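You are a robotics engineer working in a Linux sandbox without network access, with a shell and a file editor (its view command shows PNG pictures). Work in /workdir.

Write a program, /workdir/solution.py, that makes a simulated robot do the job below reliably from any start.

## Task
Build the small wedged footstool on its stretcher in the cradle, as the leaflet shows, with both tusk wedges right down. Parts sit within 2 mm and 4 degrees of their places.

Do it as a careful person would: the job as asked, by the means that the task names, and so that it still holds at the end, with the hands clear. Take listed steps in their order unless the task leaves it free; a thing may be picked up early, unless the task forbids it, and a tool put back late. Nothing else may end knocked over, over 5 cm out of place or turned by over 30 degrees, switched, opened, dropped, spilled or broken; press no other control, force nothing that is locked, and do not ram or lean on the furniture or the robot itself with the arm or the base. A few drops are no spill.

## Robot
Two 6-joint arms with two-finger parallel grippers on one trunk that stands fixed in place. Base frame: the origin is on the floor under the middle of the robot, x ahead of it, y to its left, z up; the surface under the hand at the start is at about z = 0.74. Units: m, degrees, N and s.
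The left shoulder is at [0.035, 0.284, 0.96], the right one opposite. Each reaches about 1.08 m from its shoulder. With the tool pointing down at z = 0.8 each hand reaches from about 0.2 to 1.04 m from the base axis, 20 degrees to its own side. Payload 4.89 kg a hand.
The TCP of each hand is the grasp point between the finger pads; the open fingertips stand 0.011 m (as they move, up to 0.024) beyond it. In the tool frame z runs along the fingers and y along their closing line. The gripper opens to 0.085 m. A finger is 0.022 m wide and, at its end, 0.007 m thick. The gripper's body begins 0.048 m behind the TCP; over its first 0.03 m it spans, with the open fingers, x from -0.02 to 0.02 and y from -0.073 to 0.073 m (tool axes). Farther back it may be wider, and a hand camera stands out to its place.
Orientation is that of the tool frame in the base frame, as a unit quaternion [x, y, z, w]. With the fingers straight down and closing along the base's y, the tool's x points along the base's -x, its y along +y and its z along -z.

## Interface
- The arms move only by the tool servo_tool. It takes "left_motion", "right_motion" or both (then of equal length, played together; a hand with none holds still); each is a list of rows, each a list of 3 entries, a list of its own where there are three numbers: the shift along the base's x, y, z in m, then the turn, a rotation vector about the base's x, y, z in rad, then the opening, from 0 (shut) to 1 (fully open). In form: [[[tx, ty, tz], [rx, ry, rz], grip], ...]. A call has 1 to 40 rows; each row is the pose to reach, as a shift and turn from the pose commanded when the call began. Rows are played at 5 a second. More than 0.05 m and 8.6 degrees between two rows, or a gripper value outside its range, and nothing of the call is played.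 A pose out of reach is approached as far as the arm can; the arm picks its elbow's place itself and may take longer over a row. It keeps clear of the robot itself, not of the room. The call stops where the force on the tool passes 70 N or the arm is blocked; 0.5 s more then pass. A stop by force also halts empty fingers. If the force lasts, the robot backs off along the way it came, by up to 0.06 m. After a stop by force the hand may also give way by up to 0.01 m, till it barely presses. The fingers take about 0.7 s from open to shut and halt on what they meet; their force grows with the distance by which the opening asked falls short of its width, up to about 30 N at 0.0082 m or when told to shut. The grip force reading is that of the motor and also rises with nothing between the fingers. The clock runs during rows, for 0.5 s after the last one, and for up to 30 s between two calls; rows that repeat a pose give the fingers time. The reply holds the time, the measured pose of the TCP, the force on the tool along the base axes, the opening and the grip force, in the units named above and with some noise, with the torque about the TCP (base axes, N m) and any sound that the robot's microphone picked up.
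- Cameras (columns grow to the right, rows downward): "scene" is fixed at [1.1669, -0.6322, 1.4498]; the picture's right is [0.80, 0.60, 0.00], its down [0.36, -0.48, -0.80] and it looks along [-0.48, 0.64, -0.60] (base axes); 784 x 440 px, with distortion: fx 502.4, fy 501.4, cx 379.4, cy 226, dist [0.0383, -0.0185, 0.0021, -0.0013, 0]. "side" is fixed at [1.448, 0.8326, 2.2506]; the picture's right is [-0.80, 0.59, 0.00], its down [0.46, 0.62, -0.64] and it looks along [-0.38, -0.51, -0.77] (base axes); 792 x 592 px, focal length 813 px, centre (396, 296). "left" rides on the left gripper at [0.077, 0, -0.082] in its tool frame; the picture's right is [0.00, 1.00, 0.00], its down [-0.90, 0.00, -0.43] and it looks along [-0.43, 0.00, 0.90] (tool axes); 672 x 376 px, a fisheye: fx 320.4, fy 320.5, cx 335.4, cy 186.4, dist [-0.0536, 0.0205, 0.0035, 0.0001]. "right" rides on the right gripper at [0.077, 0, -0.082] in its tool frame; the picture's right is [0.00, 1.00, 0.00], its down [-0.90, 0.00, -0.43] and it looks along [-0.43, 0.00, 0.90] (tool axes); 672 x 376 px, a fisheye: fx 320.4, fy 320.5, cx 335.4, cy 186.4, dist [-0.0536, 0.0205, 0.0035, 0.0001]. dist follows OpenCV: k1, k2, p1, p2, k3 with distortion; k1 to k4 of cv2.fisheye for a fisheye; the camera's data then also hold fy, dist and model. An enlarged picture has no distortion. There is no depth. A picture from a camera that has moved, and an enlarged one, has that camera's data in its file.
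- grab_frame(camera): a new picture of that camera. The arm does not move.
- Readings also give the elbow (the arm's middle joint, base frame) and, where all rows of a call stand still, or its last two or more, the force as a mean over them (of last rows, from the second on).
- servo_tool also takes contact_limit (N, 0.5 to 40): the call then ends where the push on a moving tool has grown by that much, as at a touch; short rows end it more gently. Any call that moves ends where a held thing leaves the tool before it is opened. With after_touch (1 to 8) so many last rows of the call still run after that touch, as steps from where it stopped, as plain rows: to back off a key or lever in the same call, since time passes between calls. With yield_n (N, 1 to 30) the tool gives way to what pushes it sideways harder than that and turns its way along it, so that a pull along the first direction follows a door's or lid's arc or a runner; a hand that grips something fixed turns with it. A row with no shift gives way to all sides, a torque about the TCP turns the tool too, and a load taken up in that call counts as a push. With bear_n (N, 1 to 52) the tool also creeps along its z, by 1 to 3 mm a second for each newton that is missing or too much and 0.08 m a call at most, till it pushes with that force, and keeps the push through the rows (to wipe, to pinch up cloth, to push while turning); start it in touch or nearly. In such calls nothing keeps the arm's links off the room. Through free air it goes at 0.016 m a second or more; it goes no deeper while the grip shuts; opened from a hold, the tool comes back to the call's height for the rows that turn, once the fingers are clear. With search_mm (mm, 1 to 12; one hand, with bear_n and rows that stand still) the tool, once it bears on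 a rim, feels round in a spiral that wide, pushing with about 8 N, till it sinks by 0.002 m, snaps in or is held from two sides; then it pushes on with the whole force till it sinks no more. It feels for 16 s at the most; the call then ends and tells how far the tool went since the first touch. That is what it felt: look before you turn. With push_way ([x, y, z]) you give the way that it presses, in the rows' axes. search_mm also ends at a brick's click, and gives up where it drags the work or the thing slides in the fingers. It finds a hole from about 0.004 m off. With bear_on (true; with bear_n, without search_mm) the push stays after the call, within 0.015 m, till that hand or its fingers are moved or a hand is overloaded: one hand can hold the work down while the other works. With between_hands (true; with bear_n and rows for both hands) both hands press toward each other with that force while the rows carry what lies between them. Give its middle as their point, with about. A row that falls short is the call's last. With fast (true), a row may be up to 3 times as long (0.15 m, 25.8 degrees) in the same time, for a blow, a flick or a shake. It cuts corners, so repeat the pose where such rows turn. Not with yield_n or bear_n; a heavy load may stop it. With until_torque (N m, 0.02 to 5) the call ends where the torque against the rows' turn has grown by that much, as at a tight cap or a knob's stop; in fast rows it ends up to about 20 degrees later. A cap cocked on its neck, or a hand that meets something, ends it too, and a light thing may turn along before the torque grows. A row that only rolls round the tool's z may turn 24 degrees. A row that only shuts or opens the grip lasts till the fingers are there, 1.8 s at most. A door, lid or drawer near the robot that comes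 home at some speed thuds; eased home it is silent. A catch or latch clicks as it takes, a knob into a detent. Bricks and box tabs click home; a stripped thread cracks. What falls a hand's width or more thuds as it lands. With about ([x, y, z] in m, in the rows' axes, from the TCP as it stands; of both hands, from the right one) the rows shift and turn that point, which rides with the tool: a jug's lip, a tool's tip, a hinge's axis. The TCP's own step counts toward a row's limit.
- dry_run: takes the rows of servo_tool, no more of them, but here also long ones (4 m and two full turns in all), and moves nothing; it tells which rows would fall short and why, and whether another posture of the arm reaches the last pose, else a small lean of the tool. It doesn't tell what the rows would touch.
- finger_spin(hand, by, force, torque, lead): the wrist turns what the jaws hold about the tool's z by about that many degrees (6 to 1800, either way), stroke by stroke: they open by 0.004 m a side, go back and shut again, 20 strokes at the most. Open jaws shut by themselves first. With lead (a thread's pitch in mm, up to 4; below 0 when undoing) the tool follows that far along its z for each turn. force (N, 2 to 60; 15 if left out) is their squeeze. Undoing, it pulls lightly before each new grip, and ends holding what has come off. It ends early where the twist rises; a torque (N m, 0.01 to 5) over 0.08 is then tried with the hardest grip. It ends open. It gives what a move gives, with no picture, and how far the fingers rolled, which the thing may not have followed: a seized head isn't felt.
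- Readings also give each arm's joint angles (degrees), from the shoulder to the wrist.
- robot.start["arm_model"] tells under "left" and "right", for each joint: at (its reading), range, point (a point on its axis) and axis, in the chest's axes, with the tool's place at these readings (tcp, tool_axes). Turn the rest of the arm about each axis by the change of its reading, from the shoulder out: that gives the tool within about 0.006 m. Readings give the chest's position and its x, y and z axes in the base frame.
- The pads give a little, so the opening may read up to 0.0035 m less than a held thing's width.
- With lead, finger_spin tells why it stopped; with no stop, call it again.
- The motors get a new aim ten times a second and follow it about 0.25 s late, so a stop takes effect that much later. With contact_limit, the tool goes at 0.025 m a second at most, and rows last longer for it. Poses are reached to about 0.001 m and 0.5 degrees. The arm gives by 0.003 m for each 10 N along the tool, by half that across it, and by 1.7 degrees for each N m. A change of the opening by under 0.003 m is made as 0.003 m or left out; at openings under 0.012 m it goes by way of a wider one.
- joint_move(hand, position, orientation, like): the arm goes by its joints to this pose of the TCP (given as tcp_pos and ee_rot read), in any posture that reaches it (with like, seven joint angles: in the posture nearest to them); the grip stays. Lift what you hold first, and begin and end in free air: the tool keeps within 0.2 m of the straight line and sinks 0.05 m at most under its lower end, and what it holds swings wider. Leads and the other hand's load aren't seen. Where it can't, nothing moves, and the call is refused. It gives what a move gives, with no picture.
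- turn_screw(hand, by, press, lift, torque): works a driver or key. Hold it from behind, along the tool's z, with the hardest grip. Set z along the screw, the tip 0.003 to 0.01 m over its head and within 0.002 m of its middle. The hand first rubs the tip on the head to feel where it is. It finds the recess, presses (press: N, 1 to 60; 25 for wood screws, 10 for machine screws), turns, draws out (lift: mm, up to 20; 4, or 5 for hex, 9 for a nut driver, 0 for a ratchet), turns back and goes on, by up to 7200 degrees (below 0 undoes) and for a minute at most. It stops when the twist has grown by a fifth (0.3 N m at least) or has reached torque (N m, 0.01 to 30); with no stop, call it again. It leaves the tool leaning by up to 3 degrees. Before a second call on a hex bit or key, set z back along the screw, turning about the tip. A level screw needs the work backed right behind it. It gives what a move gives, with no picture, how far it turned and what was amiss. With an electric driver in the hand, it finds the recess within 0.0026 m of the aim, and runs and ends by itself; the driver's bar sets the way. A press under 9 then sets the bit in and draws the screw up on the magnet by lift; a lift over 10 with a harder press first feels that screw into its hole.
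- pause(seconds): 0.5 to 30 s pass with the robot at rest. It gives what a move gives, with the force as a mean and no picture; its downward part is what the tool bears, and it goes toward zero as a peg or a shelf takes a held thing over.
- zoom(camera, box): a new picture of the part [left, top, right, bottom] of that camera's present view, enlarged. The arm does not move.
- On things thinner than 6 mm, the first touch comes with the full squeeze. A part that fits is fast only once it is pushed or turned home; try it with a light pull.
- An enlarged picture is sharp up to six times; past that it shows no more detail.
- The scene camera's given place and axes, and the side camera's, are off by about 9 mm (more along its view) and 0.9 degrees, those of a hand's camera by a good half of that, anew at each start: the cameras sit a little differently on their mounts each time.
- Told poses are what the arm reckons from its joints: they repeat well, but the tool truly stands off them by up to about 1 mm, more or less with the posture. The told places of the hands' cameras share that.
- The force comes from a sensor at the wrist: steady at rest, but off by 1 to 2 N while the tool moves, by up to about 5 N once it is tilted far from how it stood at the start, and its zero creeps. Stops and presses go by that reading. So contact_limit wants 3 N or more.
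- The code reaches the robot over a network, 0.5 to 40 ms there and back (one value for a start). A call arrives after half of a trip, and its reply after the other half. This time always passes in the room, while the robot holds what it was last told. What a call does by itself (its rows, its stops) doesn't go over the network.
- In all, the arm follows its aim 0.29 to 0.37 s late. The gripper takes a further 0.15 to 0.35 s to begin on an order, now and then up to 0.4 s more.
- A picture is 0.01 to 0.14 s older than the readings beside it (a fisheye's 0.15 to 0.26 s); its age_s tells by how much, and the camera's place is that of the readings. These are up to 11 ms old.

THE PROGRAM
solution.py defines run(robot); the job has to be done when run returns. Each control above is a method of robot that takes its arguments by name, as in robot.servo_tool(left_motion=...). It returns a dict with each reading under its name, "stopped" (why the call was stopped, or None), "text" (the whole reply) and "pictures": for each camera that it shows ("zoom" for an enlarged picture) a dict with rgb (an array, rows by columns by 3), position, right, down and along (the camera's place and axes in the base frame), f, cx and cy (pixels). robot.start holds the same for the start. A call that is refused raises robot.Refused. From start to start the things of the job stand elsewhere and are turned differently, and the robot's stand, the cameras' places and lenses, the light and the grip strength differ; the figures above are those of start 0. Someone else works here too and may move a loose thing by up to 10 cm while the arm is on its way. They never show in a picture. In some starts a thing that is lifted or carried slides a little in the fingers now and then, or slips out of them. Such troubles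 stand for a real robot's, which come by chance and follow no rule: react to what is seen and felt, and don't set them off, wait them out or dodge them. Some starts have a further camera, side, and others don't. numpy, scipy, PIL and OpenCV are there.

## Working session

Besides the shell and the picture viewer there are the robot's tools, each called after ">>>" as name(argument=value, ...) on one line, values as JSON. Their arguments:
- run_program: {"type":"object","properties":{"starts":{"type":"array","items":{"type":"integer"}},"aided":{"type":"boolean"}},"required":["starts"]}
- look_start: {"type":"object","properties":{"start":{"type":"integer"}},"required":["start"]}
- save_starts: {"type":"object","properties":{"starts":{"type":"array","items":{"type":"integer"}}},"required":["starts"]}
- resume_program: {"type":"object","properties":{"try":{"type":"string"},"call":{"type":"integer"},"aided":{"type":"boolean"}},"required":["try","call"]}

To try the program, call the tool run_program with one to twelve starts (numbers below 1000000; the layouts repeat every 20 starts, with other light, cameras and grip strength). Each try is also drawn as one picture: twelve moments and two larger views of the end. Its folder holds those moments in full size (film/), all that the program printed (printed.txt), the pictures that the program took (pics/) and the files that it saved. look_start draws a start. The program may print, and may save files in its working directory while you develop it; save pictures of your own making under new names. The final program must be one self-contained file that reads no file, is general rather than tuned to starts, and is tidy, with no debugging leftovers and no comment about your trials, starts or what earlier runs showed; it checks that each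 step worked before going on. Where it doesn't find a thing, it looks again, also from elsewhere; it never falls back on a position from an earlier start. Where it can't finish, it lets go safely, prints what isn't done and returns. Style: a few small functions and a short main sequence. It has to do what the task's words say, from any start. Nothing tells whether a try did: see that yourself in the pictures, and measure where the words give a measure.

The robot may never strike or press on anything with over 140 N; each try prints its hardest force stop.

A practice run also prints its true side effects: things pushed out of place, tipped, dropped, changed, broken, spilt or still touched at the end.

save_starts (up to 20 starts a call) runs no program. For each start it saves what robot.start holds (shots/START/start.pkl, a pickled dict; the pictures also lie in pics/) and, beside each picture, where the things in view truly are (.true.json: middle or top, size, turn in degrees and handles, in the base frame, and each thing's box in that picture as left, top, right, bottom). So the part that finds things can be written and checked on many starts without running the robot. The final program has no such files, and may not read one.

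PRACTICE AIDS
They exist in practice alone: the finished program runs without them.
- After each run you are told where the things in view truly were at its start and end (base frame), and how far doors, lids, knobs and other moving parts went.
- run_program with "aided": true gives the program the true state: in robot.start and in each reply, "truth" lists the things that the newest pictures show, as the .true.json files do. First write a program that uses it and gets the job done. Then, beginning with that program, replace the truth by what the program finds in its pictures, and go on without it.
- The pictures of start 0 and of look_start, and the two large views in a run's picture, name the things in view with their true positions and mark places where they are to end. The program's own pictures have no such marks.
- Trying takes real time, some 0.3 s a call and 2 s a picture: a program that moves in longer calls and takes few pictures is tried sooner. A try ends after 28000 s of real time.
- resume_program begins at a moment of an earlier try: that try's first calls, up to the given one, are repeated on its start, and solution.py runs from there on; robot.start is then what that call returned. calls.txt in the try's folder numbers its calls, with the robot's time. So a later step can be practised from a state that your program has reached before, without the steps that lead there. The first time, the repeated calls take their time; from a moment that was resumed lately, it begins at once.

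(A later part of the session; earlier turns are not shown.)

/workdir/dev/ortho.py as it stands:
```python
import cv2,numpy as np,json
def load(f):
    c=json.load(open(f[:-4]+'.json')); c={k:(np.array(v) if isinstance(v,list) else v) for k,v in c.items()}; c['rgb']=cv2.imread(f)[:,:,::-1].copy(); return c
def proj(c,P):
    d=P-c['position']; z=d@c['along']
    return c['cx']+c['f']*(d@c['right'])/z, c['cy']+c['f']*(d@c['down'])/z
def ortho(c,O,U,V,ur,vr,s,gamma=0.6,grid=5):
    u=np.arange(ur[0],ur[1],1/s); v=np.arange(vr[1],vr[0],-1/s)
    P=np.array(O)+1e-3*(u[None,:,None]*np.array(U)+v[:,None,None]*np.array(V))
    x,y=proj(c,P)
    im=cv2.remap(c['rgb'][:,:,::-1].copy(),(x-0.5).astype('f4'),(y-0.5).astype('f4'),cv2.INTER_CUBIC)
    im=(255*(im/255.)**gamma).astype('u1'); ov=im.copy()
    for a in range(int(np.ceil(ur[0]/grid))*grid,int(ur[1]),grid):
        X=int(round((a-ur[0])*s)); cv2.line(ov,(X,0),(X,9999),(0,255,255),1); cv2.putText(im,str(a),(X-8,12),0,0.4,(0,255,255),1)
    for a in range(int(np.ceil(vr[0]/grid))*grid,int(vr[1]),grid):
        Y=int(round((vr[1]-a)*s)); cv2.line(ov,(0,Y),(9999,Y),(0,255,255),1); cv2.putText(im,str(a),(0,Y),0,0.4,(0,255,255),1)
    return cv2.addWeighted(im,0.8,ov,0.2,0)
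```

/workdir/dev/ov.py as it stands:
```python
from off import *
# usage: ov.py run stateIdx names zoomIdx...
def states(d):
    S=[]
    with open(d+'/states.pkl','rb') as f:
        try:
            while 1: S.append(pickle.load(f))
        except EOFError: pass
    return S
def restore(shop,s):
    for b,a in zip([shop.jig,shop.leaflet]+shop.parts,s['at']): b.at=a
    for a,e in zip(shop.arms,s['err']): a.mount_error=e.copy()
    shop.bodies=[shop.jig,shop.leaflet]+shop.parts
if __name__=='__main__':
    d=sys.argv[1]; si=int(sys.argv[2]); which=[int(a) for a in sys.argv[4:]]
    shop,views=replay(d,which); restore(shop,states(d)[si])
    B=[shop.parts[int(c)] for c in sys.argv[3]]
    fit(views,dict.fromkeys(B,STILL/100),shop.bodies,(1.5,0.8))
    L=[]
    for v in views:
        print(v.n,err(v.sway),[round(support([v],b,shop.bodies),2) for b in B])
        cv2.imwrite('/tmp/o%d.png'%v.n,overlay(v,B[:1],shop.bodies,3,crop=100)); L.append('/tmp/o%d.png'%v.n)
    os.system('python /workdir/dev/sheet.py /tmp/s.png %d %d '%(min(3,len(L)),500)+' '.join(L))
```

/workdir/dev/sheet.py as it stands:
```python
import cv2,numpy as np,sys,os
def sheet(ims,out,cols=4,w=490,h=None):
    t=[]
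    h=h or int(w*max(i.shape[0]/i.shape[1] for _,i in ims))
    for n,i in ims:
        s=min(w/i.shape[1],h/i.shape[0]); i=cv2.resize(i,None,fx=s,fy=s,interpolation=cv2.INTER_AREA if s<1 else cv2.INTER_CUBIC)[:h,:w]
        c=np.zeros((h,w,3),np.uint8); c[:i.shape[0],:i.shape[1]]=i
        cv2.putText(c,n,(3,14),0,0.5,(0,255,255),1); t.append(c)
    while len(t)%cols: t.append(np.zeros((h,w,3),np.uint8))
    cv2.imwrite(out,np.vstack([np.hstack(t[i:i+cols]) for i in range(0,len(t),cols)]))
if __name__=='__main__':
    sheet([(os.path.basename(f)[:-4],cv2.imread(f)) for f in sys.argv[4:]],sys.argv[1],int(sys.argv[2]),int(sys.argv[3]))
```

```bash
cd /workdir; cat src/70_handle*
```

```text
# ---------------------------------------------------------------- handling

Goal = namedtuple('Goal', 'base offset cost drop slant', defaults=(0, 0, 0))
Plan = namedtuple('Plan', 'cost part arm grasp goal')
STAND_OFF = shift(z=-60)
IN_HAND = leeway(6, 0.3, 6, 0.5, 6, 0.5)
FINGERS_DOWN = shift(z=fingertip(0)) @ turn(x=180)
STAGE = 18


class Planner:
    """Chooses arm and grasp for taking a part to a goal: a pose on a base, above which it may be let go by
    the goal's drop (mm)."""

    def __init__(self, shop, part):
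        self.shop, self.part = shop, part
        self.holds = list(product(shop.arms, GRASPS[part.shape]))
        self.tight, self.roomy = shop.relief(1, but=part), shop.relief(6, but=part)

    def costs(self, at, drop=0, wanted=None):
        """What each arm and grasp costs with the part at this pose; infinite where it can't be held so."""
        costs = np.full(len(self.holds), np.inf)
        for arm in self.shop.arms:
            chosen = np.array([i for i, hold in enumerate(self.holds) if hold[0] is arm
                               and (wanted is None or wanted[i]) and (at @ hold[1].at)[2, 2] < -0.45], int)
            tools = at @ np.reshape([self.holds[i][1].at for i in chosen], (-1, 4, 4))
            reached = self.shop.allows(arm, tools) & self.shop.allows(arm, tools @ STAND_OFF)
            for i, tool, strain in zip(chosen[reached], tools[reached], arm.posture(tools[reached])[1]):
                grasp = self.holds[i][1]
                short = self.shortfall(tool, grasp.width) / MM
                if short <= drop:
                    costs[i] = grasp.cost / 2 + 60 * (1 + tool[2, 2]) + 30 * strain + 2 * short
        return costs

    def shortfall(self, tool, width):
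        """How far above this pose the hand has to stay when it comes, shuts on this width, opens and leaves."""
        shut, opened = (hand_shape(round(width) + slack).cloud for slack in (0, SLACK))
        return max(self.tight.lift(tool[None], np.vstack([shut, opened]))[0],
                   self.roomy.lift(np.array([tool, tool @ STAND_OFF]), opened[opened[:, 2] < -0.04]).max())

    def cheapest(self, start, goals):
        """The cheapest plan for going straight to one of the goals, given the costs at the start."""
        plans = []
        for goal in goals:
            at = goal.base.at @ goal.offset
            distance, angle = apart(self.part.at, at)
            costs = start + self.costs(at, goal.drop, np.isfinite(start)) + goal.cost + distance / 20 + angle / 10
            costs += RNG.uniform(0, 4 * self.shop.mishaps, len(costs))
            plans += [Plan(cost, self.part, *hold, goal) for cost, hold in zip(costs, self.holds) if cost < np.inf]
        for plan in sorted(plans, key=lambda plan: plan.cost)[:20]:
            tools = (at @ plan.grasp.at for at in (self.part.at, plan.goal.base.at @ plan.goal.offset))
            if self.carrying(plan.arm, plan.grasp, *tools):
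                return plan
        return None

    def carrying(self, arm, grasp, start, target):
        """A low path for the hand with the part in it, ending just above the target, and with room below the part
        if the arm's reach allows."""
        held = apply(inv(grasp.at), self.part.shape.cloud)
        clouds = (np.vstack([hand_shape(round(grasp.width)).cloud, held, held - room * MM * target[2, :3]])
                  for room in (10, 0))
        return first(route(self.shop, arm, start, target, cloud, self.roomy, 8) for cloud in clouds)

    def resting_places(self):
        """Some poses in which the part rests on free stretches of the jig, mostly near it and near the middle."""
        jig, shape, crowded = self.shop.jig.at, self.part.shape, self.shop.relief(12, but=self.part)
        spots = np.array([shift(x, y) for x in range(-110, 111, 20) for y in range(-360, 361, 20)])
        remoteness = np.array([apart(jig @ spot, self.part.at)[0] + abs(spot[1, 3]) / MM for spot in spots])
        for side, yaw in product(RESTS[shape], range(0, 360, 45)):
            order = np.argsort(remoteness + RNG.uniform(0, 600, len(spots)))
            offsets = spots[order] @ shape.resting(turn(z=yaw) @ side)
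            free = crowded.lift(jig @ shift(z=13) @ offsets, shape.edges) == 0
            free &= (np.abs(apply(offsets, shape.corners)[..., :2]) < [0.185, 0.44]).all((1, 2))
            yield from offsets[free][:5]

    def plan(self, goals):
        """The next move toward one of the goals: straight there, or to where the part can be taken anew."""
        start = self.costs(self.part.at)
        direct = self.cheapest(start, goals)
        if direct or np.isinf(start).all():
            return direct
        final = np.min([self.costs(goal.base.at @ goal.offset, goal.drop) + goal.cost for goal in goals], axis=0)
        stops = []
        for offset in self.resting_places():
            at = self.shop.jig.at @ offset
            if np.isfinite(self.costs(at, 0, np.isfinite(start))).any():
                onward = (self.costs(at, 0, np.isfinite(final)) + final).min()
                stops.append(Goal(self.shop.jig, offset, min(onward, 1000)))
        return self.cheapest(start, stops)

    def ways_out(self):
        """The level shifts for which the part has room; first those to where it can be taken and lies most open."""
        ways = np.array([turn(z=yaw)[:3, 0] * length * MM for yaw in range(0, 360, 15) for length in (25, 50, 80)])
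        poses = np.array([[pose(way * share) @ self.part.at for way in ways] for share in (0.4, 0.6, 0.8, 1)])
        edges = self.part.shape.edges
        free = np.all([self.tight.lift(stage, edges) < 4 * MM for stage in poses], axis=0)
        ends = poses[-1, free]
        hindrance = sum(self.shop.relief(margin, but=self.part).lift(ends, edges) for margin in (15, 30, 45, 60))
        hindrance += 10 * np.maximum(np.abs((inv(self.shop.jig.at) @ ends)[:, :2, 3]) - [0.125, 0.38], 0).sum(1)
        hindrance += [at[0, 3] * (5 if np.isinf(self.costs(at)).all() else 0.5) + RNG.uniform(0, 0.05) for at in ends]
        return ways[free][np.argsort(hindrance)]

    def stroke(self, arm, way):
        """The arm with poses, as upright as may be, in which its shut fingertips shove the part by this shift."""
        points, hand = apply(self.part.at, self.part.shape.cloud), hand_shape(0).cloud
        shares = np.linspace(0, 1, 400)[:, None]
        tools = np.array([turn(*lean) @ turn(z=RNG.uniform(0, 360)) @ FINGERS_DOWN
                          for lean in RNG.uniform(-50, 50, (400, 2)) * shares])
        tools[:, :2, 3] += (points.mean(0) + (RNG.choice(points, 400) - points.mean(0)) * shares * 0.8)[:, :2]
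        tools[:, 2, 3] += points[:, 2].min() + 3 * MM - apply(tools, hand)[..., 2].min(1)
        own = Relief(self.shop.jig, [self.part], 2)
        backward = np.array([pose(-unit(way) * back * MM) for back in range(0, 150, 3)])
        forward = np.array([pose(step) for step in np.linspace(0, way + unit(way) * 4 * MM, 6)])
        for tool in tools[self.shop.allows(arm, shift(z=30) @ tools)]:
            path = forward @ backward[np.argmin(own.lift(backward @ tool, hand[hand[:, 2] > -0.02]) > 0)] @ tool
            if not any(self.shortfall(at, 0) for at in path):
                if self.shop.allows(arm, np.vstack([path, shift(z=30) @ path])).all():
                    return arm, path
        return None


RESTS = {END: [turn(), turn(y=90), turn(y=-90)], SEAT: [turn(), turn(x=180)], STRETCHER: SIDES_UP[:4],
         WEDGE: [turn(x=85), turn(x=-85), turn(y=80), turn(y=-90)]}


def glance(shop, arms, shape, *poses):
    """Pictures, from where these hands are, that take in the shape at these poses."""
    return [shop.view(arm, *ball_round(np.vstack(apply(np.array(poses), shape.corners)), 20)) for arm in arms]


def take(shop, arm, part, grasp):
    """Shuts the hand on the part, once a last look has shown it to be still there. The fingers first feel a little
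    deeper, so that they don't scrape on what is under it."""
    travel(shop, arm, part.at @ grasp.at @ STAND_OFF)
    if best_fit(glance(shop, [arm], part.shape, part.at), part, shop.bodies, [part.at], STILL / 3) < SEEN:
        raise Mishap(f'the {part.name} has moved')
    tool = part.at @ grasp.at
    arm.grip(grasp.width + SLACK)
    arm.move(tool @ shift(z=-45), tool @ shift(z=1.5), speed=25, touch=5)
    if apart(arm.tool, tool)[0] > 3:
        arm.move(arm.tool @ shift(z=-40), speed=40)
        raise Mishap(f'the fingers met something before they were round the {part.name}')
    arm.move(arm.tool @ shift(z=-1.5))
    arm.grip(0)
    if abs(arm.gap - grasp.width + 1) > 3:
        arm.grip(arm.gap + SLACK)
        raise Mishap(f'the fingers did not shut squarely on the {part.name}')
    shop.driven.discard(part)
    held = inv(arm.tool) @ part.at
    part.at, part.holder = nudged(held, step_between(held, inv(grasp.at)) * [0, 1, 0, 1, 0, 1]), arm


def release(arm, part):
    """Opens the hand a little and draws it back."""
    part.at, part.holder = arm.tool @ part.at, None
    arm.grip(arm.gap + SLACK)
    arm.move(arm.tool @ shift(z=-40), speed=50)


def sight(shop, views, part):
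    """Notes how the part lies in the hand; which way round a wedge is may show only now that its blade is bare."""
    confirmed = track(views, part, shop.bodies, IN_HAND)
    if confirmed < SEEN:
        raise Mishap(f'the {part.name} is not in the hand as it should be')
    held = part.at
    if part.shape is WEDGE and best_fit(views, part, shop.bodies, [held @ turn(z=180)], IN_HAND / 3) < confirmed + 0.05:
        part.at = held


def aim(shop, arm, part, goal):
    """Sights the held part, and tells where the same pictures show its goal. It takes two to range a wedge."""
    cameras = shop.arms if part.shape is WEDGE else [arm]
    views = glance(shop, cameras, part.shape, arm.tool @ part.at, goal.base.at @ goal.offset)
    sight(shop, views, part)
    before = goal.base.at
    fit(views, {part: IN_HAND / 3, goal.base: leeway(0.5, 0.5, 0.2, 0.01, 0.01, 0.1)}, shop.bodies)
    seen, goal.base.at = goal.base.at, before
    return seen @ goal.offset


def carry(shop, planner, arm, part, place):
    """Takes the held part to just above the place, by feel and in stages, with a look at it after each stage or
    touch; tells if it got there."""
    touches = 0
    for _ in range(20):
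        path = planner.carrying(arm, Grasp(inv(part.at), arm.gap, 0), arm.tool, place @ inv(part.at))
        if not path or touches > 4:
            break
        if arm.move(*path[:STAGE], speed=45, touch=4):
            touches += 1
        elif len(path) <= STAGE:
            return True
        sight(shop, glance(shop, [arm], part.shape, arm.tool @ part.at), part)
    return False


def set_down(shop, planner, arm, part, goal):
    """Lowers the held part onto its goal by feel, a little to one side if it lands too high; tells if it is down."""
    for attempt in range(6):
        if not carry(shop, planner, arm, part, goal.base.at @ goal.offset):
            break
        place = scattered(aim(shop, arm, part, goal), leeway(1, 1, 0, 0, 0, 0) * attempt / 3, 1)[0]
        target, rise = place @ inv(part.at), Z + place[:3, 0] * goal.slant
        above = pose(rise * (arm.tool[2, 3] - target[2, 3])) @ target
        target = pose(rise * min(planner.shortfall(target, arm.gap), goal.drop * MM)) @ target
        arm.move(above, above, shift(z=0 if goal.drop else -6) @ target, speed=12, touch=6 + attempt)
        if arm.tool[2, 3] - target[2, 3] < 5 * MM:
            return True
    return False


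def shove(shop, planner, part):
    """Pushes a part that lies too near something to be taken toward the open, with shut fingertips."""
    stroke = first(planner.stroke(arm, way) for way in planner.ways_out() for arm in shop.nearest_arms(part))
    if not stroke:
        raise Mishap(f'the {part.name} cannot be reached where it lies')
    arm, tools = stroke
    arm.grip(0)
    travel(shop, arm, shift(z=30) @ tools[0])
    if arm.move(tools[0], speed=15, touch=4):
        arm.move(shift(z=2) @ arm.tool)
    start = arm.tool
    arm.move(tools[-1] @ inv(tools[0]) @ start, speed=15, touch=6)
    part.at = arm.tool @ inv(start) @ part.at
    arm.move(shift(z=30) @ arm.tool, speed=40)
    seek(shop, part)


def detour(shop, part, place):
    """Poses by which the part keeps low and over open ground on its way to a tenon: an end turns abreast of its
    place, and a wedge comes from beyond the tenon, round the near side of the stool if need be."""
    (x, here), (_, there) = (inv(shop.jig.at) @ np.array([part.at, place]))[:, :2, 3] / MM
    side, corners = np.sign(there), []
    if apart(place, shop.stretcher.at)[0] < 155 and apart(place, part.at)[0] > 80:
        if part.shape is END:
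            corners = [(at, x, there + 5 * side) for at in (part.at, place)]
        elif part.shape is WEDGE and here * there < 0:
            corners = [(part.at, -125, y * side) for y in (-165, 165)]
        elif part.shape is WEDGE:
            corners = [(part.at, -40, 180 * side)]
    poses = [shop.jig.at @ shift(*spot) @ part.shape.resting(inv(shop.jig.at) @ at) for at, *spot in corners]
    return [at for at in poses if shop.relief(0, but=part).lift(at[None], part.shape.edges)[0] < 2 * MM]


def bring(shop, parts, goals):
    """Makes the next move that takes one of the parts toward one of the goals; puts it back if it won't go."""
    for arm in shop.arms:
        travel(shop, arm, arm.rest)
    planners = {part: Planner(shop, part) for part in parts}
    plans = [plan for plan in (planner.plan(goals) for planner in planners.values()) if plan]
    if not plans:
        return shove(shop, planners[parts[0]], parts[0])
    _, part, arm, grasp, goal = min(plans, key=lambda plan: plan.cost)
    if goal.base is shop.stretcher:
        inspect(shop, arm, shop.mounted(but=shop.wedges), 2)
    inspect(shop, arm, [part], 2)
    planner, origin = Planner(shop, part), Goal(shop.jig, inv(shop.jig.at) @ part.at)
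    corners = detour(shop, part, goal.base.at @ goal.offset)
    take(shop, arm, part, grasp)
    for corner in corners:
        carry(shop, planner, arm, part, corner)
    if not set_down(shop, planner, arm, part, goal):
        set_down(shop, planner, arm, part, origin)
        raise Mishap(f'the {part.name} does not go to its place')
    release(arm, part)
    part.at = goal.base.at @ goal.offset
    inspect(shop, arm, shop.mounted(but=set(shop.wedges) - {part}) if goal.base is shop.stretcher else [part])
```

```bash
cd /workdir; cat src/80_job*; cat dev/build.sh dev/rec.py dev/trace.py dev/drop.py dev/ed.py dev/lg.sh dev/br.sh
```

```text
# ---------------------------------------------------------------- the job

MOST_MISHAPS, MOST_STEPS = 10, 20
SITTING = {END: [2.2, 3, 3, 3.5], WEDGE: [3, 3, 1.8, 4], SEAT: [3, 3, 1.8, 3.5]}


def misfit(part, place):
    """How far the part is from this pose: along the pose's axes (mm), and turned (degrees)."""
    at = part.shape.like(part.at, place)
    return np.r_[np.abs((inv(place) @ at)[:3, 3]) / MM, apart(place, at)[1]]


def sits(part, place):
    return (misfit(part, place) < SITTING[part.shape]).all()


def drift(shop):
    """How far (mm) the stretcher has slid to the left in its cradle."""
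    return (inv(shop.jig.at @ CRADLE) @ shop.stretcher.at)[0, 3] / MM


def back_stretcher(shop, arm, tenon):
    """Sets shut fingertips where this tenon's tip belongs, so that the stretcher can't slide that way."""
    cradle = shop.jig.at @ CRADLE
    tip, fingers = cradle @ tenon @ shift(128, 0, -5), turn(y=12) @ shift(11, 0, -3) @ FINGERS_DOWN
    arm.grip(0)
    travel(shop, arm, tip @ shift(8 + apart(cradle, shop.stretcher.at)[0]) @ fingers)
    arm.move(tip @ fingers, speed=15, touch=12)
    if (inv(cradle @ tenon) @ shop.stretcher.at)[0, 3] > MM:
        with riding(shop.mounted(but=[shop.stretcher]), shop.stretcher):
            shop.stretcher.at = cradle


def centre(shop, side):
    """Pushes a stool that has slid to this side back to the middle of the cradle."""
    arm = shop.arms[side]
    travel(shop, shop.other(arm), shop.other(arm).rest)
    back_stretcher(shop, arm, TENONS[side])
    arm.move(arm.tool @ shift(x=12), speed=25)
    inspect(shop, arm, shop.mounted(but=shop.wedges))


def slide_on(shop, end, side):
    """Slides an end that stands before its tenon up to the shoulder, while the other hand backs the stretcher."""
    arm, helper = shop.arms[side], shop.arms[1 - side]
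    inspect(shop, arm, [end, shop.stretcher], 2)
    end.at = END.like(end.at, shop.stretcher.at @ TENONS[side])
    above_shoulder = grasps((0, 0, 45), X, -Z, 18, [15], [0], 0)
    take(shop, arm, end, min(above_shoulder, key=lambda grasp: (end.at @ grasp.at)[0, 0]))
    back_stretcher(shop, helper, TENONS[1 - side])
    height = (arm.tool @ end.at)[2, 3] + 0.8 * MM
    for attempt in range(5):
        axis = aim(shop, arm, end, Goal(shop.stretcher, HOMES[END][side])) @ shift(y=RNG.normal() * attempt / 3)
        start, home = (axis @ pose(X * (inv(axis) @ at)[0, 3]) @ turn(y=0.6)
                       for at in (arm.tool @ end.at, shop.jig.at @ CRADLE @ HOMES[END][side] @ shift(-2.5)))
        start[2, 3] = home[2, 3] = height
        arm.move(start @ inv(end.at), speed=15, touch=9)
        arm.move(home @ inv(end.at), speed=12, touch=9 + 3 * attempt)
        if apart(arm.tool @ end.at, home)[0] < 7:
            break
        arm.move(start @ inv(end.at), speed=25, touch=9)
    end.at, shop.stretcher.at = end.at @ shift(2), shop.jig.at @ CRADLE
    release(arm, end)
    helper.move(helper.tool @ shift(x=8), speed=25)
    inspect(shop, arm, shop.mounted(but=shop.wedges))


def drive_wedge(shop, wedge, side):
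    """Presses a wedge that is in its slot right down, with shut fingers."""
    arm, home = shop.arms[side], shop.stretcher.at @ HOMES[WEDGE][side]
    top = home @ shift(5, 0, 33.5) @ FINGERS_DOWN
    travel(shop, shop.other(arm), shop.other(arm).rest)
    arm.grip(0)
    travel(shop, arm, shift(z=misfit(wedge, home)[2] + 10) @ top)
    arm.move(shift(z=-7) @ top, speed=10, touch=10)
    if arm.tool[2, 3] - top[2, 3] < 2 * MM:
        wedge.at = home
        shop.driven.add(wedge)
    arm.move(shift(z=15) @ arm.tool, speed=40)
    inspect(shop, arm, shop.mounted(but=set(shop.wedges) - {wedge}))


def end_goals(shop, sides):
    """Where an end is stood before it is slid on: in line with a free tenon, just off its tip."""
    return [Goal(shop.jig, CRADLE @ shift(np.clip(drift(shop), -30, 30)) @ HOMES[END][side] @ shift(63) @ symmetry)
            for side in sides for symmetry in END.symmetries]


def wedge_goals(shop, sides):
    """The free slots and, for a wedge that has to be taken anew, the holder's free pockets."""
    pockets = [pocket @ turn(z=yaw) for pocket in RACKS[WEDGE] for yaw in (0, 180)
               if all(apart(wedge.at, shop.jig.at @ pocket)[0] > 20 for wedge in shop.wedges)]
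    return ([Goal(shop.stretcher, HOMES[WEDGE][side] @ shift(1, 0, 1), 0, 36, 0.055) for side in sides]
            + [Goal(shop.jig, pocket @ shift(z=1), 150, 20, 0.055) for pocket in pockets])


def pair_step(shop, parts, started, goals, finish):
    """The next step for a pair of like parts; one that is within the started misfit of a home only wants finishing."""
    homes = [shop.stretcher.at @ home for home in HOMES[parts[0].shape]]
    sides = {part: side for part in parts for side in (0, 1) if (misfit(part, homes[side]) < started).all()}
    loose = [part for part in parts if part not in sides]
    stray = [part for part in loose if all(misfit(part, shop.jig.at @ rack).max() > 15 for rack in RACKS[part.shape])]
    unfinished = [part for part, side in sides.items()
                  if not sits(part, homes[side]) or part in shop.wedges and part not in shop.driven]
    if unfinished and not stray:
        part = max(unfinished, key=lambda part: misfit(part, homes[sides[part]]).max())
        return partial(finish, shop, part, sides[part])
    return loose and partial(bring, shop, stray or loose, goals(shop, {0, 1} - set(sides.values())))


def single_step(shop, part, base, offset):
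    return partial(bring, shop, [part], [Goal(base, offset @ symmetry) for symmetry in part.shape.symmetries])


def open_steps(shop):
    """What is still to be done, in the leaflet's order, each with the call that does it next."""
    cradled = (misfit(shop.stretcher, shop.jig.at @ CRADLE) < [30, 3, 10, 12]).all()
    seated = sits(shop.seat, shop.stretcher.at @ HOMES[SEAT][0])
    steps = {'the stretcher': not cradled and single_step(shop, shop.stretcher, shop.jig, CRADLE),
             'the ends': pair_step(shop, shop.ends, [90, 8, 4, 8], end_goals, slide_on),
             'the wedges': pair_step(shop, shop.wedges, [8, 4, 38, 20], wedge_goals, drive_wedge),
             'the seat': not seated and single_step(shop, shop.seat, shop.stretcher, HOMES[SEAT][0]),
             'the centring': abs(drift(shop)) > 1.5 and partial(centre, shop, int(drift(shop) > 0))}
    return {name: step for name, step in steps.items() if step}


def next_step(shop):
    """The first of the open steps; but a seat that is in the way of earlier ones goes back to its rack."""
    steps = open_steps(shop)
    if set(steps) - {'the seat', 'the centring'} and apart(shop.seat.at, shop.stretcher.at)[0] < 260:
        return single_step(shop, shop.seat, shop.jig, RACKS[SEAT][0])
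    return next(iter(steps.values()), None)


def stand_clear(shop):
    """Sets down whatever is held, and takes both hands up and away."""
    for part in shop.parts:
        arm = part.holder
        if arm and arm.gap > 5:
            arm.move(shift(z=-200) @ arm.tool, speed=20, touch=4)
            release(arm, part)
        elif arm:
            part.at, part.holder = arm.tool @ part.at, None
            arm.move(shift(z=60) @ arm.tool, speed=40)
    for arm in shop.arms:
        travel(shop, arm, arm.rest)
        arm.grip(85)


def build(shop):
    """Takes stock, and does step after step, each checked by a look, till none is left."""
    stand_clear(shop)
    survey(shop)
    for _ in range(MOST_STEPS):
        step = next_step(shop)
        if not step:
            return stand_clear(shop)
        step()
    raise Mishap('the work makes no headway')


def run(robot):
    shop = Shop(robot)
    while shop.mishaps < MOST_MISHAPS:
        try:
            build(shop)
            return print('The footstool is built.')
        except (Mishap, robot.Refused) as mishap:
            print(f'Mishap: {mishap}')
            shop.mishaps += 1
    with suppress(Mishap, robot.Refused):
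        stand_clear(shop)
    print('Not done:', ', '.join(open_steps(shop)) or 'the last check')
#!/bin/bash
cd /workdir; cat src/*.py "$@" > solution.py; python -m py_compile solution.py && wc -l solution.py
# ---- dev recorder
import pickle, time
np.set_printoptions(precision=2,suppress=True,linewidth=200)
LOG=open('log.txt','w')
def log(*a): print(*a,file=LOG,flush=True)
def show(at): return np.r_[at[:3,3]/MM,turn_of(at)]
def things(r):
    t=r.get('truth'); return (t['things'] if isinstance(t,dict) else t) or []
class Recorder:
    def __init__(s,robot):
        s.r=robot; s.start=robot.start; s.Refused=robot.Refused; s.f=open('zooms.pkl','wb'); s.n=0; s.last=robot.start; s.tag=''; s.truth=things(robot.start)
    def __getattr__(s,name):
        def call(**kw):
            r=getattr(s.r,name)(**kw); s.last={**s.last,**r}
            if things(r): s.truth=things(r)
            if name=='zoom':
                pickle.dump(dict({k:v for k,v in s.last.items() if k!='pictures'},camera=kw['camera'],tag=s.tag),s.f); s.f.flush()
                log(s.last['time_s'],'ZOOM',s.n,kw['camera'],s.tag,'f',r['pictures']['zoom']['f']); s.n+=1
            if name=='servo_tool':
                a='left' if 'left_motion' in kw else 'right'
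                extra=[l for l in r['text'].split('\n') if not l.startswith(('left','right','chest','time'))]
                log('   ',r['time_s'],a,len(kw[a+'_motion']),kw.get('contact_limit',''),np.array(r[a+'_tcp_pos'])/MM,'F',r[a+'_wrist_force'],'gap',r[a+'_finger_gap'],r[a+'_grip_force'],*extra)
            return r
        return call
# ---- dev tracing
import functools, traceback
G=globals(); DEV={}
def fmt(a):
    if isinstance(a,(Body,Arm)): return a.name
    if isinstance(a,Grasp): return 'grasp(%s w%g c%.0f)'%(show(a.at).round(),a.width,a.cost)
    if isinstance(a,Goal): return 'goal(%s %s)'%(a.base.name,show(a.offset).round())
    if isinstance(a,Plan): return 'plan(%.0f %s)'%(a.cost,' '.join(map(fmt,a[1:])))
    if isinstance(a,list): return '['+' '.join(filter(None,map(fmt,a[:3])))+']' if a and isinstance(a[0],Body) else ''
    if isinstance(a,(bool,int,float,np.bool_,np.floating)): return '%.2f'%a if isinstance(a,(float,np.floating)) else str(a)
    return ''
def true_of(b,at):
    c=[o for o in DEV['robot'].truth if b.name in o['name'] and ('jig' in o['name'])==(b.name=='jig')]
    if not c: return ''
    o=min(c,key=lambda o:np.linalg.norm(at[:3,3]-o['centre'])); return 'err %s true %s yaw %s tilt %s'%(((at[:3,3]-o['centre'])/MM).round(1),o['centre'],o['yaw'],o['tilt'])
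def traced(name):
    f=G[name]
    def g(*a,**k):
        log('>',name,*filter(None,map(fmt,a))); t=time.process_time()
        if name in('overview','survey','inspect','seek','take','carry','aim'): DEV['robot'].tag=name
        r=f(*a,**k)
        if name=='overview': DEV['robot'].tag='survey'
        if fmt(r): log('<',name,fmt(r),'%.1fs'%(time.process_time()-t))
        return r
    G[name]=g
for n in 'overview survey seek search inspect take release carry aim set_down shove centre bring slide_on press drive_wedge stand_clear'.split():
    if n in G: traced(n)
_best_fit=best_fit
def best_fit(views,body,scene,guesses,play):
    b=body.at; r=_best_fit(views,body,scene,guesses,play); at=body.placed(views[-1])
    log('    fit',body.name,'held' if body.holder else '',len(guesses),'sup %.2f'%r,'moved',np.r_[step_between(b,body.at)[:3]/MM,np.degrees(step_between(b,body.at)[3:])].round(1),true_of(body,at)); return r
_next_step=next_step
def next_step(shop):
    s=_next_step(shop); DEV['shop']=shop
    F=shop.stretcher.at
    log('== STEP','t',DEV['robot'].last['time_s'],'str',show(inv(shop.jig.at@CRADLE)@F).round(1))
    for p in shop.parts[1:]:
        if apart(p.at,F)[0]<160:
            side=int(p is not shop.seat and (inv(F)@p.at)[0,3]>0); H=F@HOMES[p.shape][side]
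            log('      ',p.name,side,show(inv(H)@p.shape.like(p.at,H)).round(1))
    pickle.dump(dict(n=DEV['robot'].n,at=[b.at for b in [shop.jig,shop.leaflet]+shop.parts],err=[a.mount_error for a in shop.arms]),DEV['states']); DEV['states'].flush()
    return s
_print=print
def print(*a,**k):
    _print(*a,**k)
    if 'file' not in k: _print('!!',*a,file=LOG,flush=True)
_run=run
def run(robot):
    DEV['robot']=r=Recorder(robot); DEV['states']=open('states.pkl','wb')
    _run(r); print('time',r.last['time_s'],'pictures',r.n,'cpu %.0f'%time.process_time())
# ---- dev: lets go of a part in mid-carry, to practise recovery
DROP_KINDS=['seat','seat','wedge','wedge','wedge','wedge','end']
_carry=carry
def carry(shop,planner,arm,part,place):
    if 'drop' not in DEV:
        r=np.random.default_rng(int(DEV['robot'].start['pictures']['scene']['rgb'].sum()))
        k=r.choice(DROP_KINDS); DEV['drop']=[k,r.integers({'seat':1,'end':2,'wedge':5}[k]),r.uniform(0.3,0.95)]; DEV['seen']=0
    k,n,f=DEV['drop']
    if part.name==k and apart(arm.tool@part.at,place)[0]>75:
        DEV['seen']+=1
        if DEV['seen']==n+1:
            path=planner.carrying(arm,Grasp(inv(part.at),arm.gap,0),arm.tool,place@inv(part.at))
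            arm.move(*path[:int(len(path)*f)+1],speed=45,touch=7)
            print('DROP',k,n,'%.2f'%f,show(inv(shop.jig.at)@arm.tool@part.at)[:3].round())
            arm.grip(arm.gap+8); arm.grip(0)
            if arm.gap<5: raise Mishap('the held thing left the tool')
            sight(shop, glance(shop, [arm], part.shape, arm.tool @ part.at), part)
    return _carry(shop,planner,arm,part,place)
def edit(f,*pairs):
    f='/workdir/'+f; s=open(f).read()
    for a,b in pairs:
        assert a in s,(f,a)
        s=s.replace(a,b)
    open(f,'w').write(s)
def swap(f,start,end,new):
    f='/workdir/'+f; s=open(f).read(); a=s.index(start); b=s.index(end,a+1) if end else len(s)
    open(f,'w').write(s[:a]+new+s[b:])
#!/bin/bash
grep -v "ZOOM" $1/log.txt | awk '!/^    [0-9]/ || / [0-9]+ [0-9]+ \[/ || /stopped|sound/' | sed 's/; the commanded pose.*//; s/the force on the tool changed by as much as was asked/TOUCH/; s/  */ /g' | cut -c1-${2:-170}
#!/bin/bash
# brief log
grep "^> take\|^> shove\|^> centre\|^> set_down\|^!!\|^> seek\|^< search\|^> slide\|^> drive\|False\|thud" $1/log.txt | sed 's/; the commanded pose.*//; s/  */ /g; s/\. / /g; s/-0 /0 /g' | cut -c1-${2:-110}
```

```bash
cd /workdir; dev/lg.sh runs/022_start1 200 | head -150; cat runs/022_start1/printed.txt | tail -30; ls runs/022_start1 runs/021_start5; cat dev/off.py; cat dev/lay.py
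```

```text
> stand_clear
> survey
> overview
 fit stretcher 4 sup 0.25 moved [ -0.1 -10.4 0.9 -0. 0. -0.5] 
 fit end 4 sup 0.17 moved [-16.8 0.6 4.3 -0. 0. -0. ] err [ -75. -169.4 4.2] true [0.789, -0.025, 0.826] yaw 90.0 tilt 0
 fit end 4 sup 0.15 moved [ -0. -0.8 -11.8 -0. 0. -0.1] err [-84.6 215.2 -11.7] true [0.79, 0.144, 0.826] yaw 90.0 tilt 1
 fit seat 4 sup 0.14 moved [-0.3 -0.2 5.8 -0. 0. 0. ] err [ 65.2 305. -112.1] true [0.79, 0.06, 0.89] yaw 90.0 tilt 0
 fit wedge 4 sup 0.61 moved [ -3.5 -0.5 -19.6 -0. 0. 0. ] err [ 98.3 -176.8 -60.1] true [0.789, -0.044, 0.829] yaw -90.0 tilt 0
 fit wedge 4 sup 0.30 moved [-8. 4.6 -5.7 -0. 0. -0.1] err [ 93.8 -111.8 -46.2] true [0.789, -0.044, 0.829] yaw -90.0 tilt 0
 fit leaflet 4 sup 0.76 moved [-0.7 6.3 0.5 0. -0. 0.5] err [ 0.6 0.1 -130. ] true [0.522, 0.07, 0.873] yaw 90.0 tilt 0
> search seat
 fit seat 12 sup 0.35 moved [ -64.8 -294.8 118.4 -0. 0. -0.4] err [ 0.7 10.3 0.5] true [0.79, 0.06, 0.89] yaw 90.0 tilt 0
 fit seat 8 sup 0.35 moved [-0. 0. 0. 0. -0. -0.] err [ 0.6 10.3 0.5] true [0.79, 0.06, 0.89] yaw 90.0 tilt 0
 fit seat 8 sup 0.43 moved [334.3 142.6 -68.9 -22.5 23.6 -88.4] err [334.9 152.9 -68.4] true [0.79, 0.06, 0.89] yaw 90.0 tilt 0
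 fit seat 8 sup 0.74 moved [-334.4 -153.2 68.9 -23.5 -22.5 -87.3] err [ 0.6 -0.3 0.5] true [0.79, 0.06, 0.89] yaw 90.0 tilt 0
< search True 19.7s
> seek seat
> search seat
 fit seat 12 sup 0.70 moved [ -0.1 -0. 0.1 0. 0. -180. ] err [ 0.4 -0.3 0.6] true [0.79, 0.06, 0.89] yaw 90.0 tilt 0
< search True 2.8s
> search end
 fit end 15 sup 0.31 moved [-80.1 -41.6 3.6 -0.1 178.4 -3.4] err [-164.7 174.4 3.7] true [0.79, 0.144, 0.826] yaw 90.0 tilt 1
 fit end 8 sup 0.30 moved [ 0. 0.1 0.1 -0. 0. -0. ] err [-164.7 174.5 3.7] true [0.79, 0.144, 0.826] yaw 90.0 tilt 1
 fit end 8 sup 0.58 moved [ 164.7 -341.8 -4.2 -124.7 -126.1 0.7] err [ 1. 1.8 -0.5] true [0.789, -0.025, 0.826] yaw 90.0 tilt 0
< search True 13.2s
> seek end
> search end
 fit end 15 sup 0.77 moved [-0.2 -1.2 0.6 0. -0. -0.9] err [0.8 0.5 0.1] true [0.789, -0.025, 0.826] yaw 90.0 tilt 0
< search True 2.5s
> search end
 fit end 14 sup 0.25 moved [-42.9 -21. 86.9 -87. -63.5 -41.4] err [-101.2 -191. 86.9] true [0.789, -0.025, 0.826] yaw 90.0 tilt 0
 fit end 8 sup 0.29 moved [-60.4 154.5 -78. 15.3 -23.4 -3.3] err [-161.5 -36.5 8.8] true [0.789, -0.025, 0.826] yaw 90.0 tilt 0
 fit end 8 sup 0.28 moved [ 0.2 -0.2 0.7 -0. -0. 0. ] err [-161.4 -36.7 9.5] true [0.789, -0.025, 0.826] yaw 90.0 tilt 0
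 fit end 8 sup 0.36 moved [ 22.3 69.9 -6.7 -87. 18.2 18. ] err [-139.1 33.1 2.8] true [0.789, -0.025, 0.826] yaw 90.0 tilt 0
< search False 18.9s
> seek end
> search end
 fit end 14 sup 0.27 moved [-109.6 18.2 33.4 -123. 123.7 16.5] err [-167.9 -151.7 33.3] true [0.789, -0.025, 0.826] yaw 90.0 tilt 0
 fit end 8 sup 0.30 moved [ 99.3 -90.1 47.6 -58. 25.3 93.8] err [ -68.6 -241.8 80.8] true [0.789, -0.025, 0.826] yaw 90.0 tilt 0
 fit end 8 sup 0.30 moved [-0.2 0.1 0.1 -0. -0.1 0.1] err [ -68.8 -241.7 81. ] true [0.789, -0.025, 0.826] yaw 90.0 tilt 0
 fit end 8 sup 0.31 moved [-0.1 0.4 0.3 -0. 0. -0. ] err [ -68.9 -241.3 81.2] true [0.789, -0.025, 0.826] yaw 90.0 tilt 0
< search False 8.1s
!! Mishap: the end was not found
> stand_clear
> survey
> overview
 fit stretcher 4 sup 0.42 moved [ -0.2 -10.3 0.5 -0.2 0. -0.4] 
 fit end 4 sup 0.12 moved [ -6.4 -15. -4.6 -0.2 0. -0. ] err [ -65.1 -184.8 -4.3] true [0.789, -0.025, 0.826] yaw 90.0 tilt 0
 fit end 4 sup 0.76 moved [-0.4 -0.1 -0.4 -0.2 0. -0.1] err [1. 0.2 0.7] true [0.789, -0.025, 0.826] yaw 90.0 tilt 0
 fit seat 4 sup 0.65 moved [-0.3 0.5 -0.4 -0.2 0. 0. ] err [ 1.3 -0.3 1.5] true [0.79, 0.06, 0.89] yaw 90.0 tilt 0
 fit wedge 4 sup 0.58 moved [-0.2 0.2 -0.4 -0.2 0. 0.1] err [ 97.7 -177.5 -60.1] true [0.789, -0.044, 0.829] yaw -90.0 tilt 0
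 fit wedge 4 sup 0.28 moved [ 2.7 -0.2 0.6 -0.2 0. 0. ] err [ 104.3 -117.4 -39.3] true [0.789, -0.044, 0.829] yaw -90.0 tilt 0
 fit leaflet 4 sup 0.76 moved [ 1.9 1.1 3.4 0. -0. -0.3] err [ 1.7 0.8 -129. ] true [0.522, 0.07, 0.873] yaw 90.0 tilt 0
> search end
 fit end 14 sup 0.57 moved [ 61.8 339. 1.7 -0.2 0. -0.5] err [2.2 0.1 2. ] true [0.79, 0.144, 0.826] yaw 90.0 tilt 1
< search True 4.5s
> seek end
> search end
 fit end 14 sup 0.63 moved [-0.4 -1.8 0.9 -0. -0. 0.4] err [ 1.8 -1.6 2.9] true [0.79, 0.144, 0.826] yaw 90.0 tilt 1
< search True 2.1s
> search wedge
 fit wedge 16 sup 0.59 moved [-98. 323. 42.8 -0.2 0. 0.1] err [ 1.6 -1.2 1.9] true [0.791, 0.163, 0.83] yaw 90.0 tilt 1
< search True 3.8s
> seek wedge
> search wedge
 fit wedge 16 sup 0.39 moved [-0.3 -0.2 -0.5 -0. 0. -0.9] err [ 1.3 -1.3 1.4] true [0.791, 0.163, 0.83] yaw 90.0 tilt 1
 fit wedge 8 sup 0.40 moved [-0.1 -0.7 0. -0. -0. -0. ] err [ 1.3 -2. 1.4] true [0.791, 0.163, 0.83] yaw 90.0 tilt 1
 fit wedge 8 sup 0.39 moved [-0.1 -0.4 -0.1 -0. -0. 0.2] err [ 1.2 -2.4 1.3] true [0.791, 0.163, 0.83] yaw 90.0 tilt 1
 fit wedge 8 sup 0.51 moved [-0.6 -0.9 0.8 0. -0. 0.7] err [ 0.6 -3.3 2.1] true [0.791, 0.163, 0.83] yaw 90.0 tilt 1
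< search True 5.6s
> search stretcher
 fit stretcher 9 sup 0.43 moved [-0.3 -0.1 0.1 -0. -0. 0.1] 
 fit stretcher 8 sup 0.43 moved [-0. 0. 0. 0. 0. 0.] 
 fit stretcher 7 sup 0.43 moved [-0. -0. 0. 0. 0. 0.] 
 fit stretcher 8 sup 0.60 moved [328.6 25.8 -2.4 -80.4 -48.1 -48.2] 
< search True 15.2s
> seek stretcher
> search stretcher
 fit stretcher 9 sup 0.32 moved [ 83.2 -55.6 38.2 84.5 -7.1 153.4] 
 fit stretcher 8 sup 0.33 moved [ 16.9 -30.2 -39.8 -80.5 28.9 15.9] 
 fit stretcher 8 sup 0.33 moved [124.5 5.2 40. -39.9 61.4 77.5] 
 fit stretcher 8 sup 0.35 moved [ -22.8 51.8 10. -56.6 -170.3 0.1] 
< search False 8.5s
!! Mishap: the stretcher was not found
> stand_clear
> survey
> overview
 fit stretcher 4 sup 0.38 moved [-0.2 0.3 -0.3 0. -0.5 0.2] 
 fit end 4 sup 0.70 moved [ 0.4 1.7 -1.5 -0. 0. -0.3] err [0.8 0.3 0.5] true [0.79, 0.144, 0.826] yaw 90.0 tilt 1
 fit end 4 sup 0.67 moved [ 0.1 0. -0.3 -0. 0. 0.1] err [0.6 0.2 0.3] true [0.789, -0.025, 0.826] yaw 90.0 tilt 0
 fit seat 4 sup 0.80 moved [ 0.3 0.1 -0.2 -0. 0. -0. ] err [ 0.6 -0.2 0.3] true [0.79, 0.06, 0.89] yaw 90.0 tilt 0
 fit wedge 4 sup 0.60 moved [ 0.1 0.1 -0.1 -0. 0. -0.1] err [ 98.4 -177. -60.4] true [0.789, -0.044, 0.829] yaw -90.0 tilt 0
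 fit wedge 4 sup 0.48 moved [ 0.9 1.5 -1.7 -0. 0. 0.1] err [ 0.1 -1.5 -0.5] true [0.791, 0.163, 0.83] yaw 90.0 tilt 1
 fit leaflet 4 sup 0.78 moved [-1.1 -0.3 2.1 0. -0. 0.5] err [ 0.8 0.3 -129.6] true [0.522, 0.07, 0.873] yaw 90.0 tilt 0
> search stretcher
 fit stretcher 9 sup 0.36 moved [ 0.2 0.3 -0.1 0.1 -0.6 0.4] 
 fit stretcher 8 sup 0.40 moved [ 92.5 58.6 -47.6 35.8 1.2 68.9] 
 fit stretcher 8 sup 0.40 moved [ 0.1 -0. 0. -0. -0.1 0. ] 
 fit stretcher 8 sup 0.47 moved [ 16.3 237.7 -11.1 -156.4 12.5 87.7] 
< search True 15.0s
> seek stretcher
> search stretcher
 fit stretcher 9 sup 0.32 moved [ 19. -62.6 66.3 105. -131.1 -62.7] 
 fit stretcher 8 sup 0.31 moved [-108.6 28.2 65.4 -152.4 22.6 92. ] 
 fit stretcher 8 sup 0.32 moved [ 140.4 -82.9 -83.4 -93.2 -0.7 -153.9] 
 fit stretcher 8 sup 0.31 moved [ 0.1 0.1 -0.1 0.2 -0.1 -0. ] 
< search False 8.2s
!! Mishap: the stretcher was not found
> stand_clear
> survey
> overview
 fit stretcher 4 sup 0.45 moved [ 0.1 -3.8 -1.1 0.1 -0.1 0.1] 
 fit end 4 sup 0.69 moved [-0.1 -0.2 -0.2 0. 0. -0. ] err [0.8 0.2 0.1] true [0.79, 0.144, 0.826] yaw 90.0 tilt 1
 fit end 4 sup 0.68 moved [-0.2 0. -0.2 0. 0. -0. ] err [0.8 0.3 0.3] true [0.789, -0.025, 0.826] yaw 90.0 tilt 0
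 fit seat 4 sup 0.82 moved [-0. -0.1 -0.1 0. 0. 0. ] err [ 0.7 -0.2 0.2] true [0.79, 0.06, 0.89] yaw 90.0 tilt 0
 fit wedge 4 sup 0.60 moved [-0. 0.3 -0.1 0. 0. -0. ] err [ 98.6 -176.8 -60.3] true [0.789, -0.044, 0.829] yaw -90.0 tilt 0
 fit wedge 4 sup 0.46 moved [ 0.1 -1. -0.4 0. 0. 0.1] err [ 0.2 -2.4 -1.1] true [0.791, 0.163, 0.83] yaw 90.0 tilt 1
 fit leaflet 4 sup 0.79 moved [-0.3 0.1 2.7 0. -0. 0.2] err [ 0.8 0.3 -129.6] true [0.522, 0.07, 0.873] yaw 90.0 tilt 0
> search stretcher
 fit stretcher 9 sup 0.49 moved [-23. -6.9 14.5 88.6 -0.3 151. ] 
 fit stretcher 8 sup 0.51 moved [-0.6 -0.2 0.4 1.1 0.1 1.9] 
 fit stretcher 8 sup 0.52 moved [-0.6 -0. 0.4 0.2 -0. 0.4] 
 fit stretcher 8 sup 0.52 moved [-0.2 -0.1 0.1 0.1 -0. 0.2] 
< search True 16.9s
> seek stretcher
> search stretcher
 fit stretcher 9 sup 0.31 moved [-71.4 -36.9 72.4 44.3 8.3 62.8] 
 fit stretcher 8 sup 0.33 moved [ 72.6 -50.9 -61.1 63.8 -0.8 77.4] 
 fit stretcher 8 sup 0.33 moved [ 0.5 -0.3 -0.4 -0.1 0.1 -0.2] 
 fit stretcher 8 sup 0.36 moved [-125.6 64.8 106.1 -60.3 0.8 -73.1] 
< search False 11.0s
!! Mishap: the stretcher was not found
> stand_clear
> survey
> overview
 fit stretcher 4 sup 0.00 moved [ 0. 0. 0. -0. -0. -0.] 
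 fit end 4 sup 0.42 moved [ 0.1 -0.1 -0.2 -1. 0. 0.3] err [3.6 0.2 3.7] true [0.79, 0.144, 0.826] yaw 90.0 tilt 1
 fit end 4 sup 0.58 moved [-0.5 -0.8 -1.2 -1. 0. 0.1] err [ 1.6 -0.5 -0.2] true [0.789, -0.025, 0.826] yaw 90.0 tilt 0
 fit seat 4 sup 0.37 moved [-0.1 -0.1 -0.1 -1. 0. -0.1] err [ 2.5 -1.4 2.3] true [0.79, 0.06, 0.89] yaw 90.0 tilt 0
 fit wedge 4 sup 0.55 moved [-1.1 -0.4 0.6 -1. 0. 0.1] err [ 96.9 -177.3 -62.5] true [0.789, -0.044, 0.829] yaw -90.0 tilt 0
 fit wedge 4 sup 0.46 moved [-1.6 1.9 4.4 -1. 0. -0. ] err [ 1.4 -0.4 6.9] true [0.791, 0.163, 0.83] yaw 90.0 tilt 1
 fit leaflet 4 sup 0.71 moved [ 2. 1. 6.2 0. -0. -0.2] err [ 2.1 1.1 -128.5] true [0.522, 0.07, 0.873] yaw 90.0 tilt 0
> search stretcher
 fit stretcher 9 sup 0.32 moved [ 9.8 -2.8 -14.3 -2.1 -2.2 0.3] 
 fit stretcher 8 sup 0.33 moved [-33. -36.5 17.4 -1.3 1.1 -2.5] 
 fit stretcher 8 sup 0.41 moved [ -58.4 -280.3 23.5 -91.5 125.4 64.2] 
 fit stretcher 8 sup 0.53 moved [ 96.2 -35. -44. -43.9 10.5 -61.6] 
< search True 18.1s
> seek stretcher
> search stretcher
  File "<frozen runpy>", line 88, in _run_code
  File "solution.py", line 1408, in run
    _run(r); print('time',r.last['time_s'],'pictures',r.n,'cpu %.0f'%time.process_time())
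    ~~~~^^^
  File "solution.py", line 1327, in run
    build(shop)
    ~~~~~^^^^^^
  File "solution.py", line 1314, in build
    survey(shop)
    ~~~~~~^^^^^^
  File "solution.py", line 1379, in g
    r=f(*a,**k)
  File "solution.py", line 826, in survey
    seek(shop, part)
    ~~~~^^^^^^^^^^^^
  File "solution.py", line 1379, in g
    r=f(*a,**k)
  File "solution.py", line 877, in seek
    if not search(shop, views, part):
           ~~~~~~^^^^^^^^^^^^^^^^^^^
  File "solution.py", line 1379, in g
    r=f(*a,**k)
  File "solution.py", line 862, in search
    confirmed = best_fit(views, part, others, vacant, leeway(3, 3, 3, 5, 5, 5))
  File "solution.py", line 1388, in best_fit
    b=body.at; r=_best_fit(views,body,scene,guesses,play); at=body.placed(views[-1])
                                                                          ~~~~~^^^^
IndexError: list index out of range
runs/021_start5:
calls.txt
film.png
log.txt
printed.txt
solution.py
states.pkl
zooms.pkl

runs/022_start1:
calls.txt
film.png
log.txt
printed.txt
solution.py
states.pkl
zooms.pkl
import glob,json,sys,os,pickle,time
sys.path.insert(0,'/workdir/dev')
exec(''.join(open(f).read() for f in sorted(glob.glob('/workdir/src/*.py'))))
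from ortho import load
from sheet import sheet
np.set_printoptions(precision=2,suppress=True,linewidth=200)
def show(at): return np.r_[at[:3,3]/MM,turn_of(at)]
def err(e): return np.r_[e[:3]/MM,np.degrees(e[3:])]
def overlay(v,bodies,scene,k=1,crop=None,allpts=False,gamma=0.8):
    im=(255*(np.clip(v.image[:,:,::-1],0,255)/255)**gamma).astype('u1'); im=cv2.resize(im,None,fx=k,fy=k,interpolation=cv2.INTER_CUBIC); P=[]
    for b in bodies:
        ch=np.arange(len(b.shape.edges)) if allpts else v.visible_edges(b,scene)
        if not len(ch): continue
        miss,cl,px,_,_=v.match(b,ch,0.8*MM)
        p=(v.project(apply(b.placed(v),b.shape.edges[ch]))+0.5)*k-0.5; P.append(p)
        for q,m,c,x in zip(p,miss,cl,px):
            if abs(q).max()<1e4: cv2.circle(im,(int(q[0]*16),int(q[1]*16)),16,(0,255,0) if c>0.3 and abs(m)<max(0.4*MM,x) else (0,0,255),-1,cv2.LINE_AA,4)
    if crop and P:
        P=np.vstack(P); a=np.maximum(P.min(0)-crop,0).astype(int); b=(P.max(0)+crop).astype(int); im=im[a[1]:b[1],a[0]:b[0]]
    return im
class FakeRobot:
    def __init__(s,d):
        s.d=d; s.recs=[]
        with open(d+'/zooms.pkl','rb') as f:
            try:
                while 1: s.recs.append(pickle.load(f))
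            except EOFError: pass
        s.files=sorted(glob.glob(d+'/pics/*zoom.png'),key=lambda f:int(os.path.basename(f).split('_')[0])); s.start=s.recs[0]
    def grab_frame(s,camera): return {'pictures':{camera:load(s.d+'/pics/000_%s.png'%camera)}}
MOUNT=np.eye(4); MOUNT[:3,:3]=Rotation.from_matrix(np.array([[0,1,0],[-0.9028,0,-0.43],[-0.43,0,0.9028]]).T).as_matrix(); MOUNT[:3,3]=[0.0772,0,-0.081]
def replay(d,which=None):
    r=FakeRobot(d); shop=Shop(r); views=[]
    for a in shop.arms: a.mount=MOUNT
    for i,(rec,f) in enumerate(zip(r.recs,r.files)):
        if which is not None and i not in which: continue
        for a in shop.arms: a.read(rec)
        v=View(shop.arms[rec['camera']=='left'],load(f),shop.arms); v.tag=rec['tag']; v.rec=rec; v.n=i; views.append(v)
    return shop,views
def things(r):
    t=r.get('truth'); return (t['things'] if isinstance(t,dict) else t) or []
from ov import *
LAY={0:(0.74,-0.03),1:(0.79,0.07),3:(0.79,-0.03),4:(0.84,0.02),5:(0.79,-0.08)}
shop,_=replay('../runs/017_start35',[0])
def lay(k,dy=0,stage=0):
    shop.jig.at=pose([LAY[k][0]+0.02,LAY[k][1],0.752]); J=shop.jig.at
    shop.leaflet.at=J@LEAFLET_PLACE@shift(y=dy); shop.stretcher.at=J@CRADLE; shop.seat.at=J@RACKS[SEAT][0]
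    for i in (0,1):
        shop.ends[i].at=J@(RACKS[END][i] if stage<1 else CRADLE@HOMES[END][i]); shop.wedges[i].at=J@(RACKS[WEDGE][i] if stage<2 else CRADLE@HOMES[WEDGE][i])
    for a in shop.arms: a.tool=a.rest
    shop.driven=set()
```

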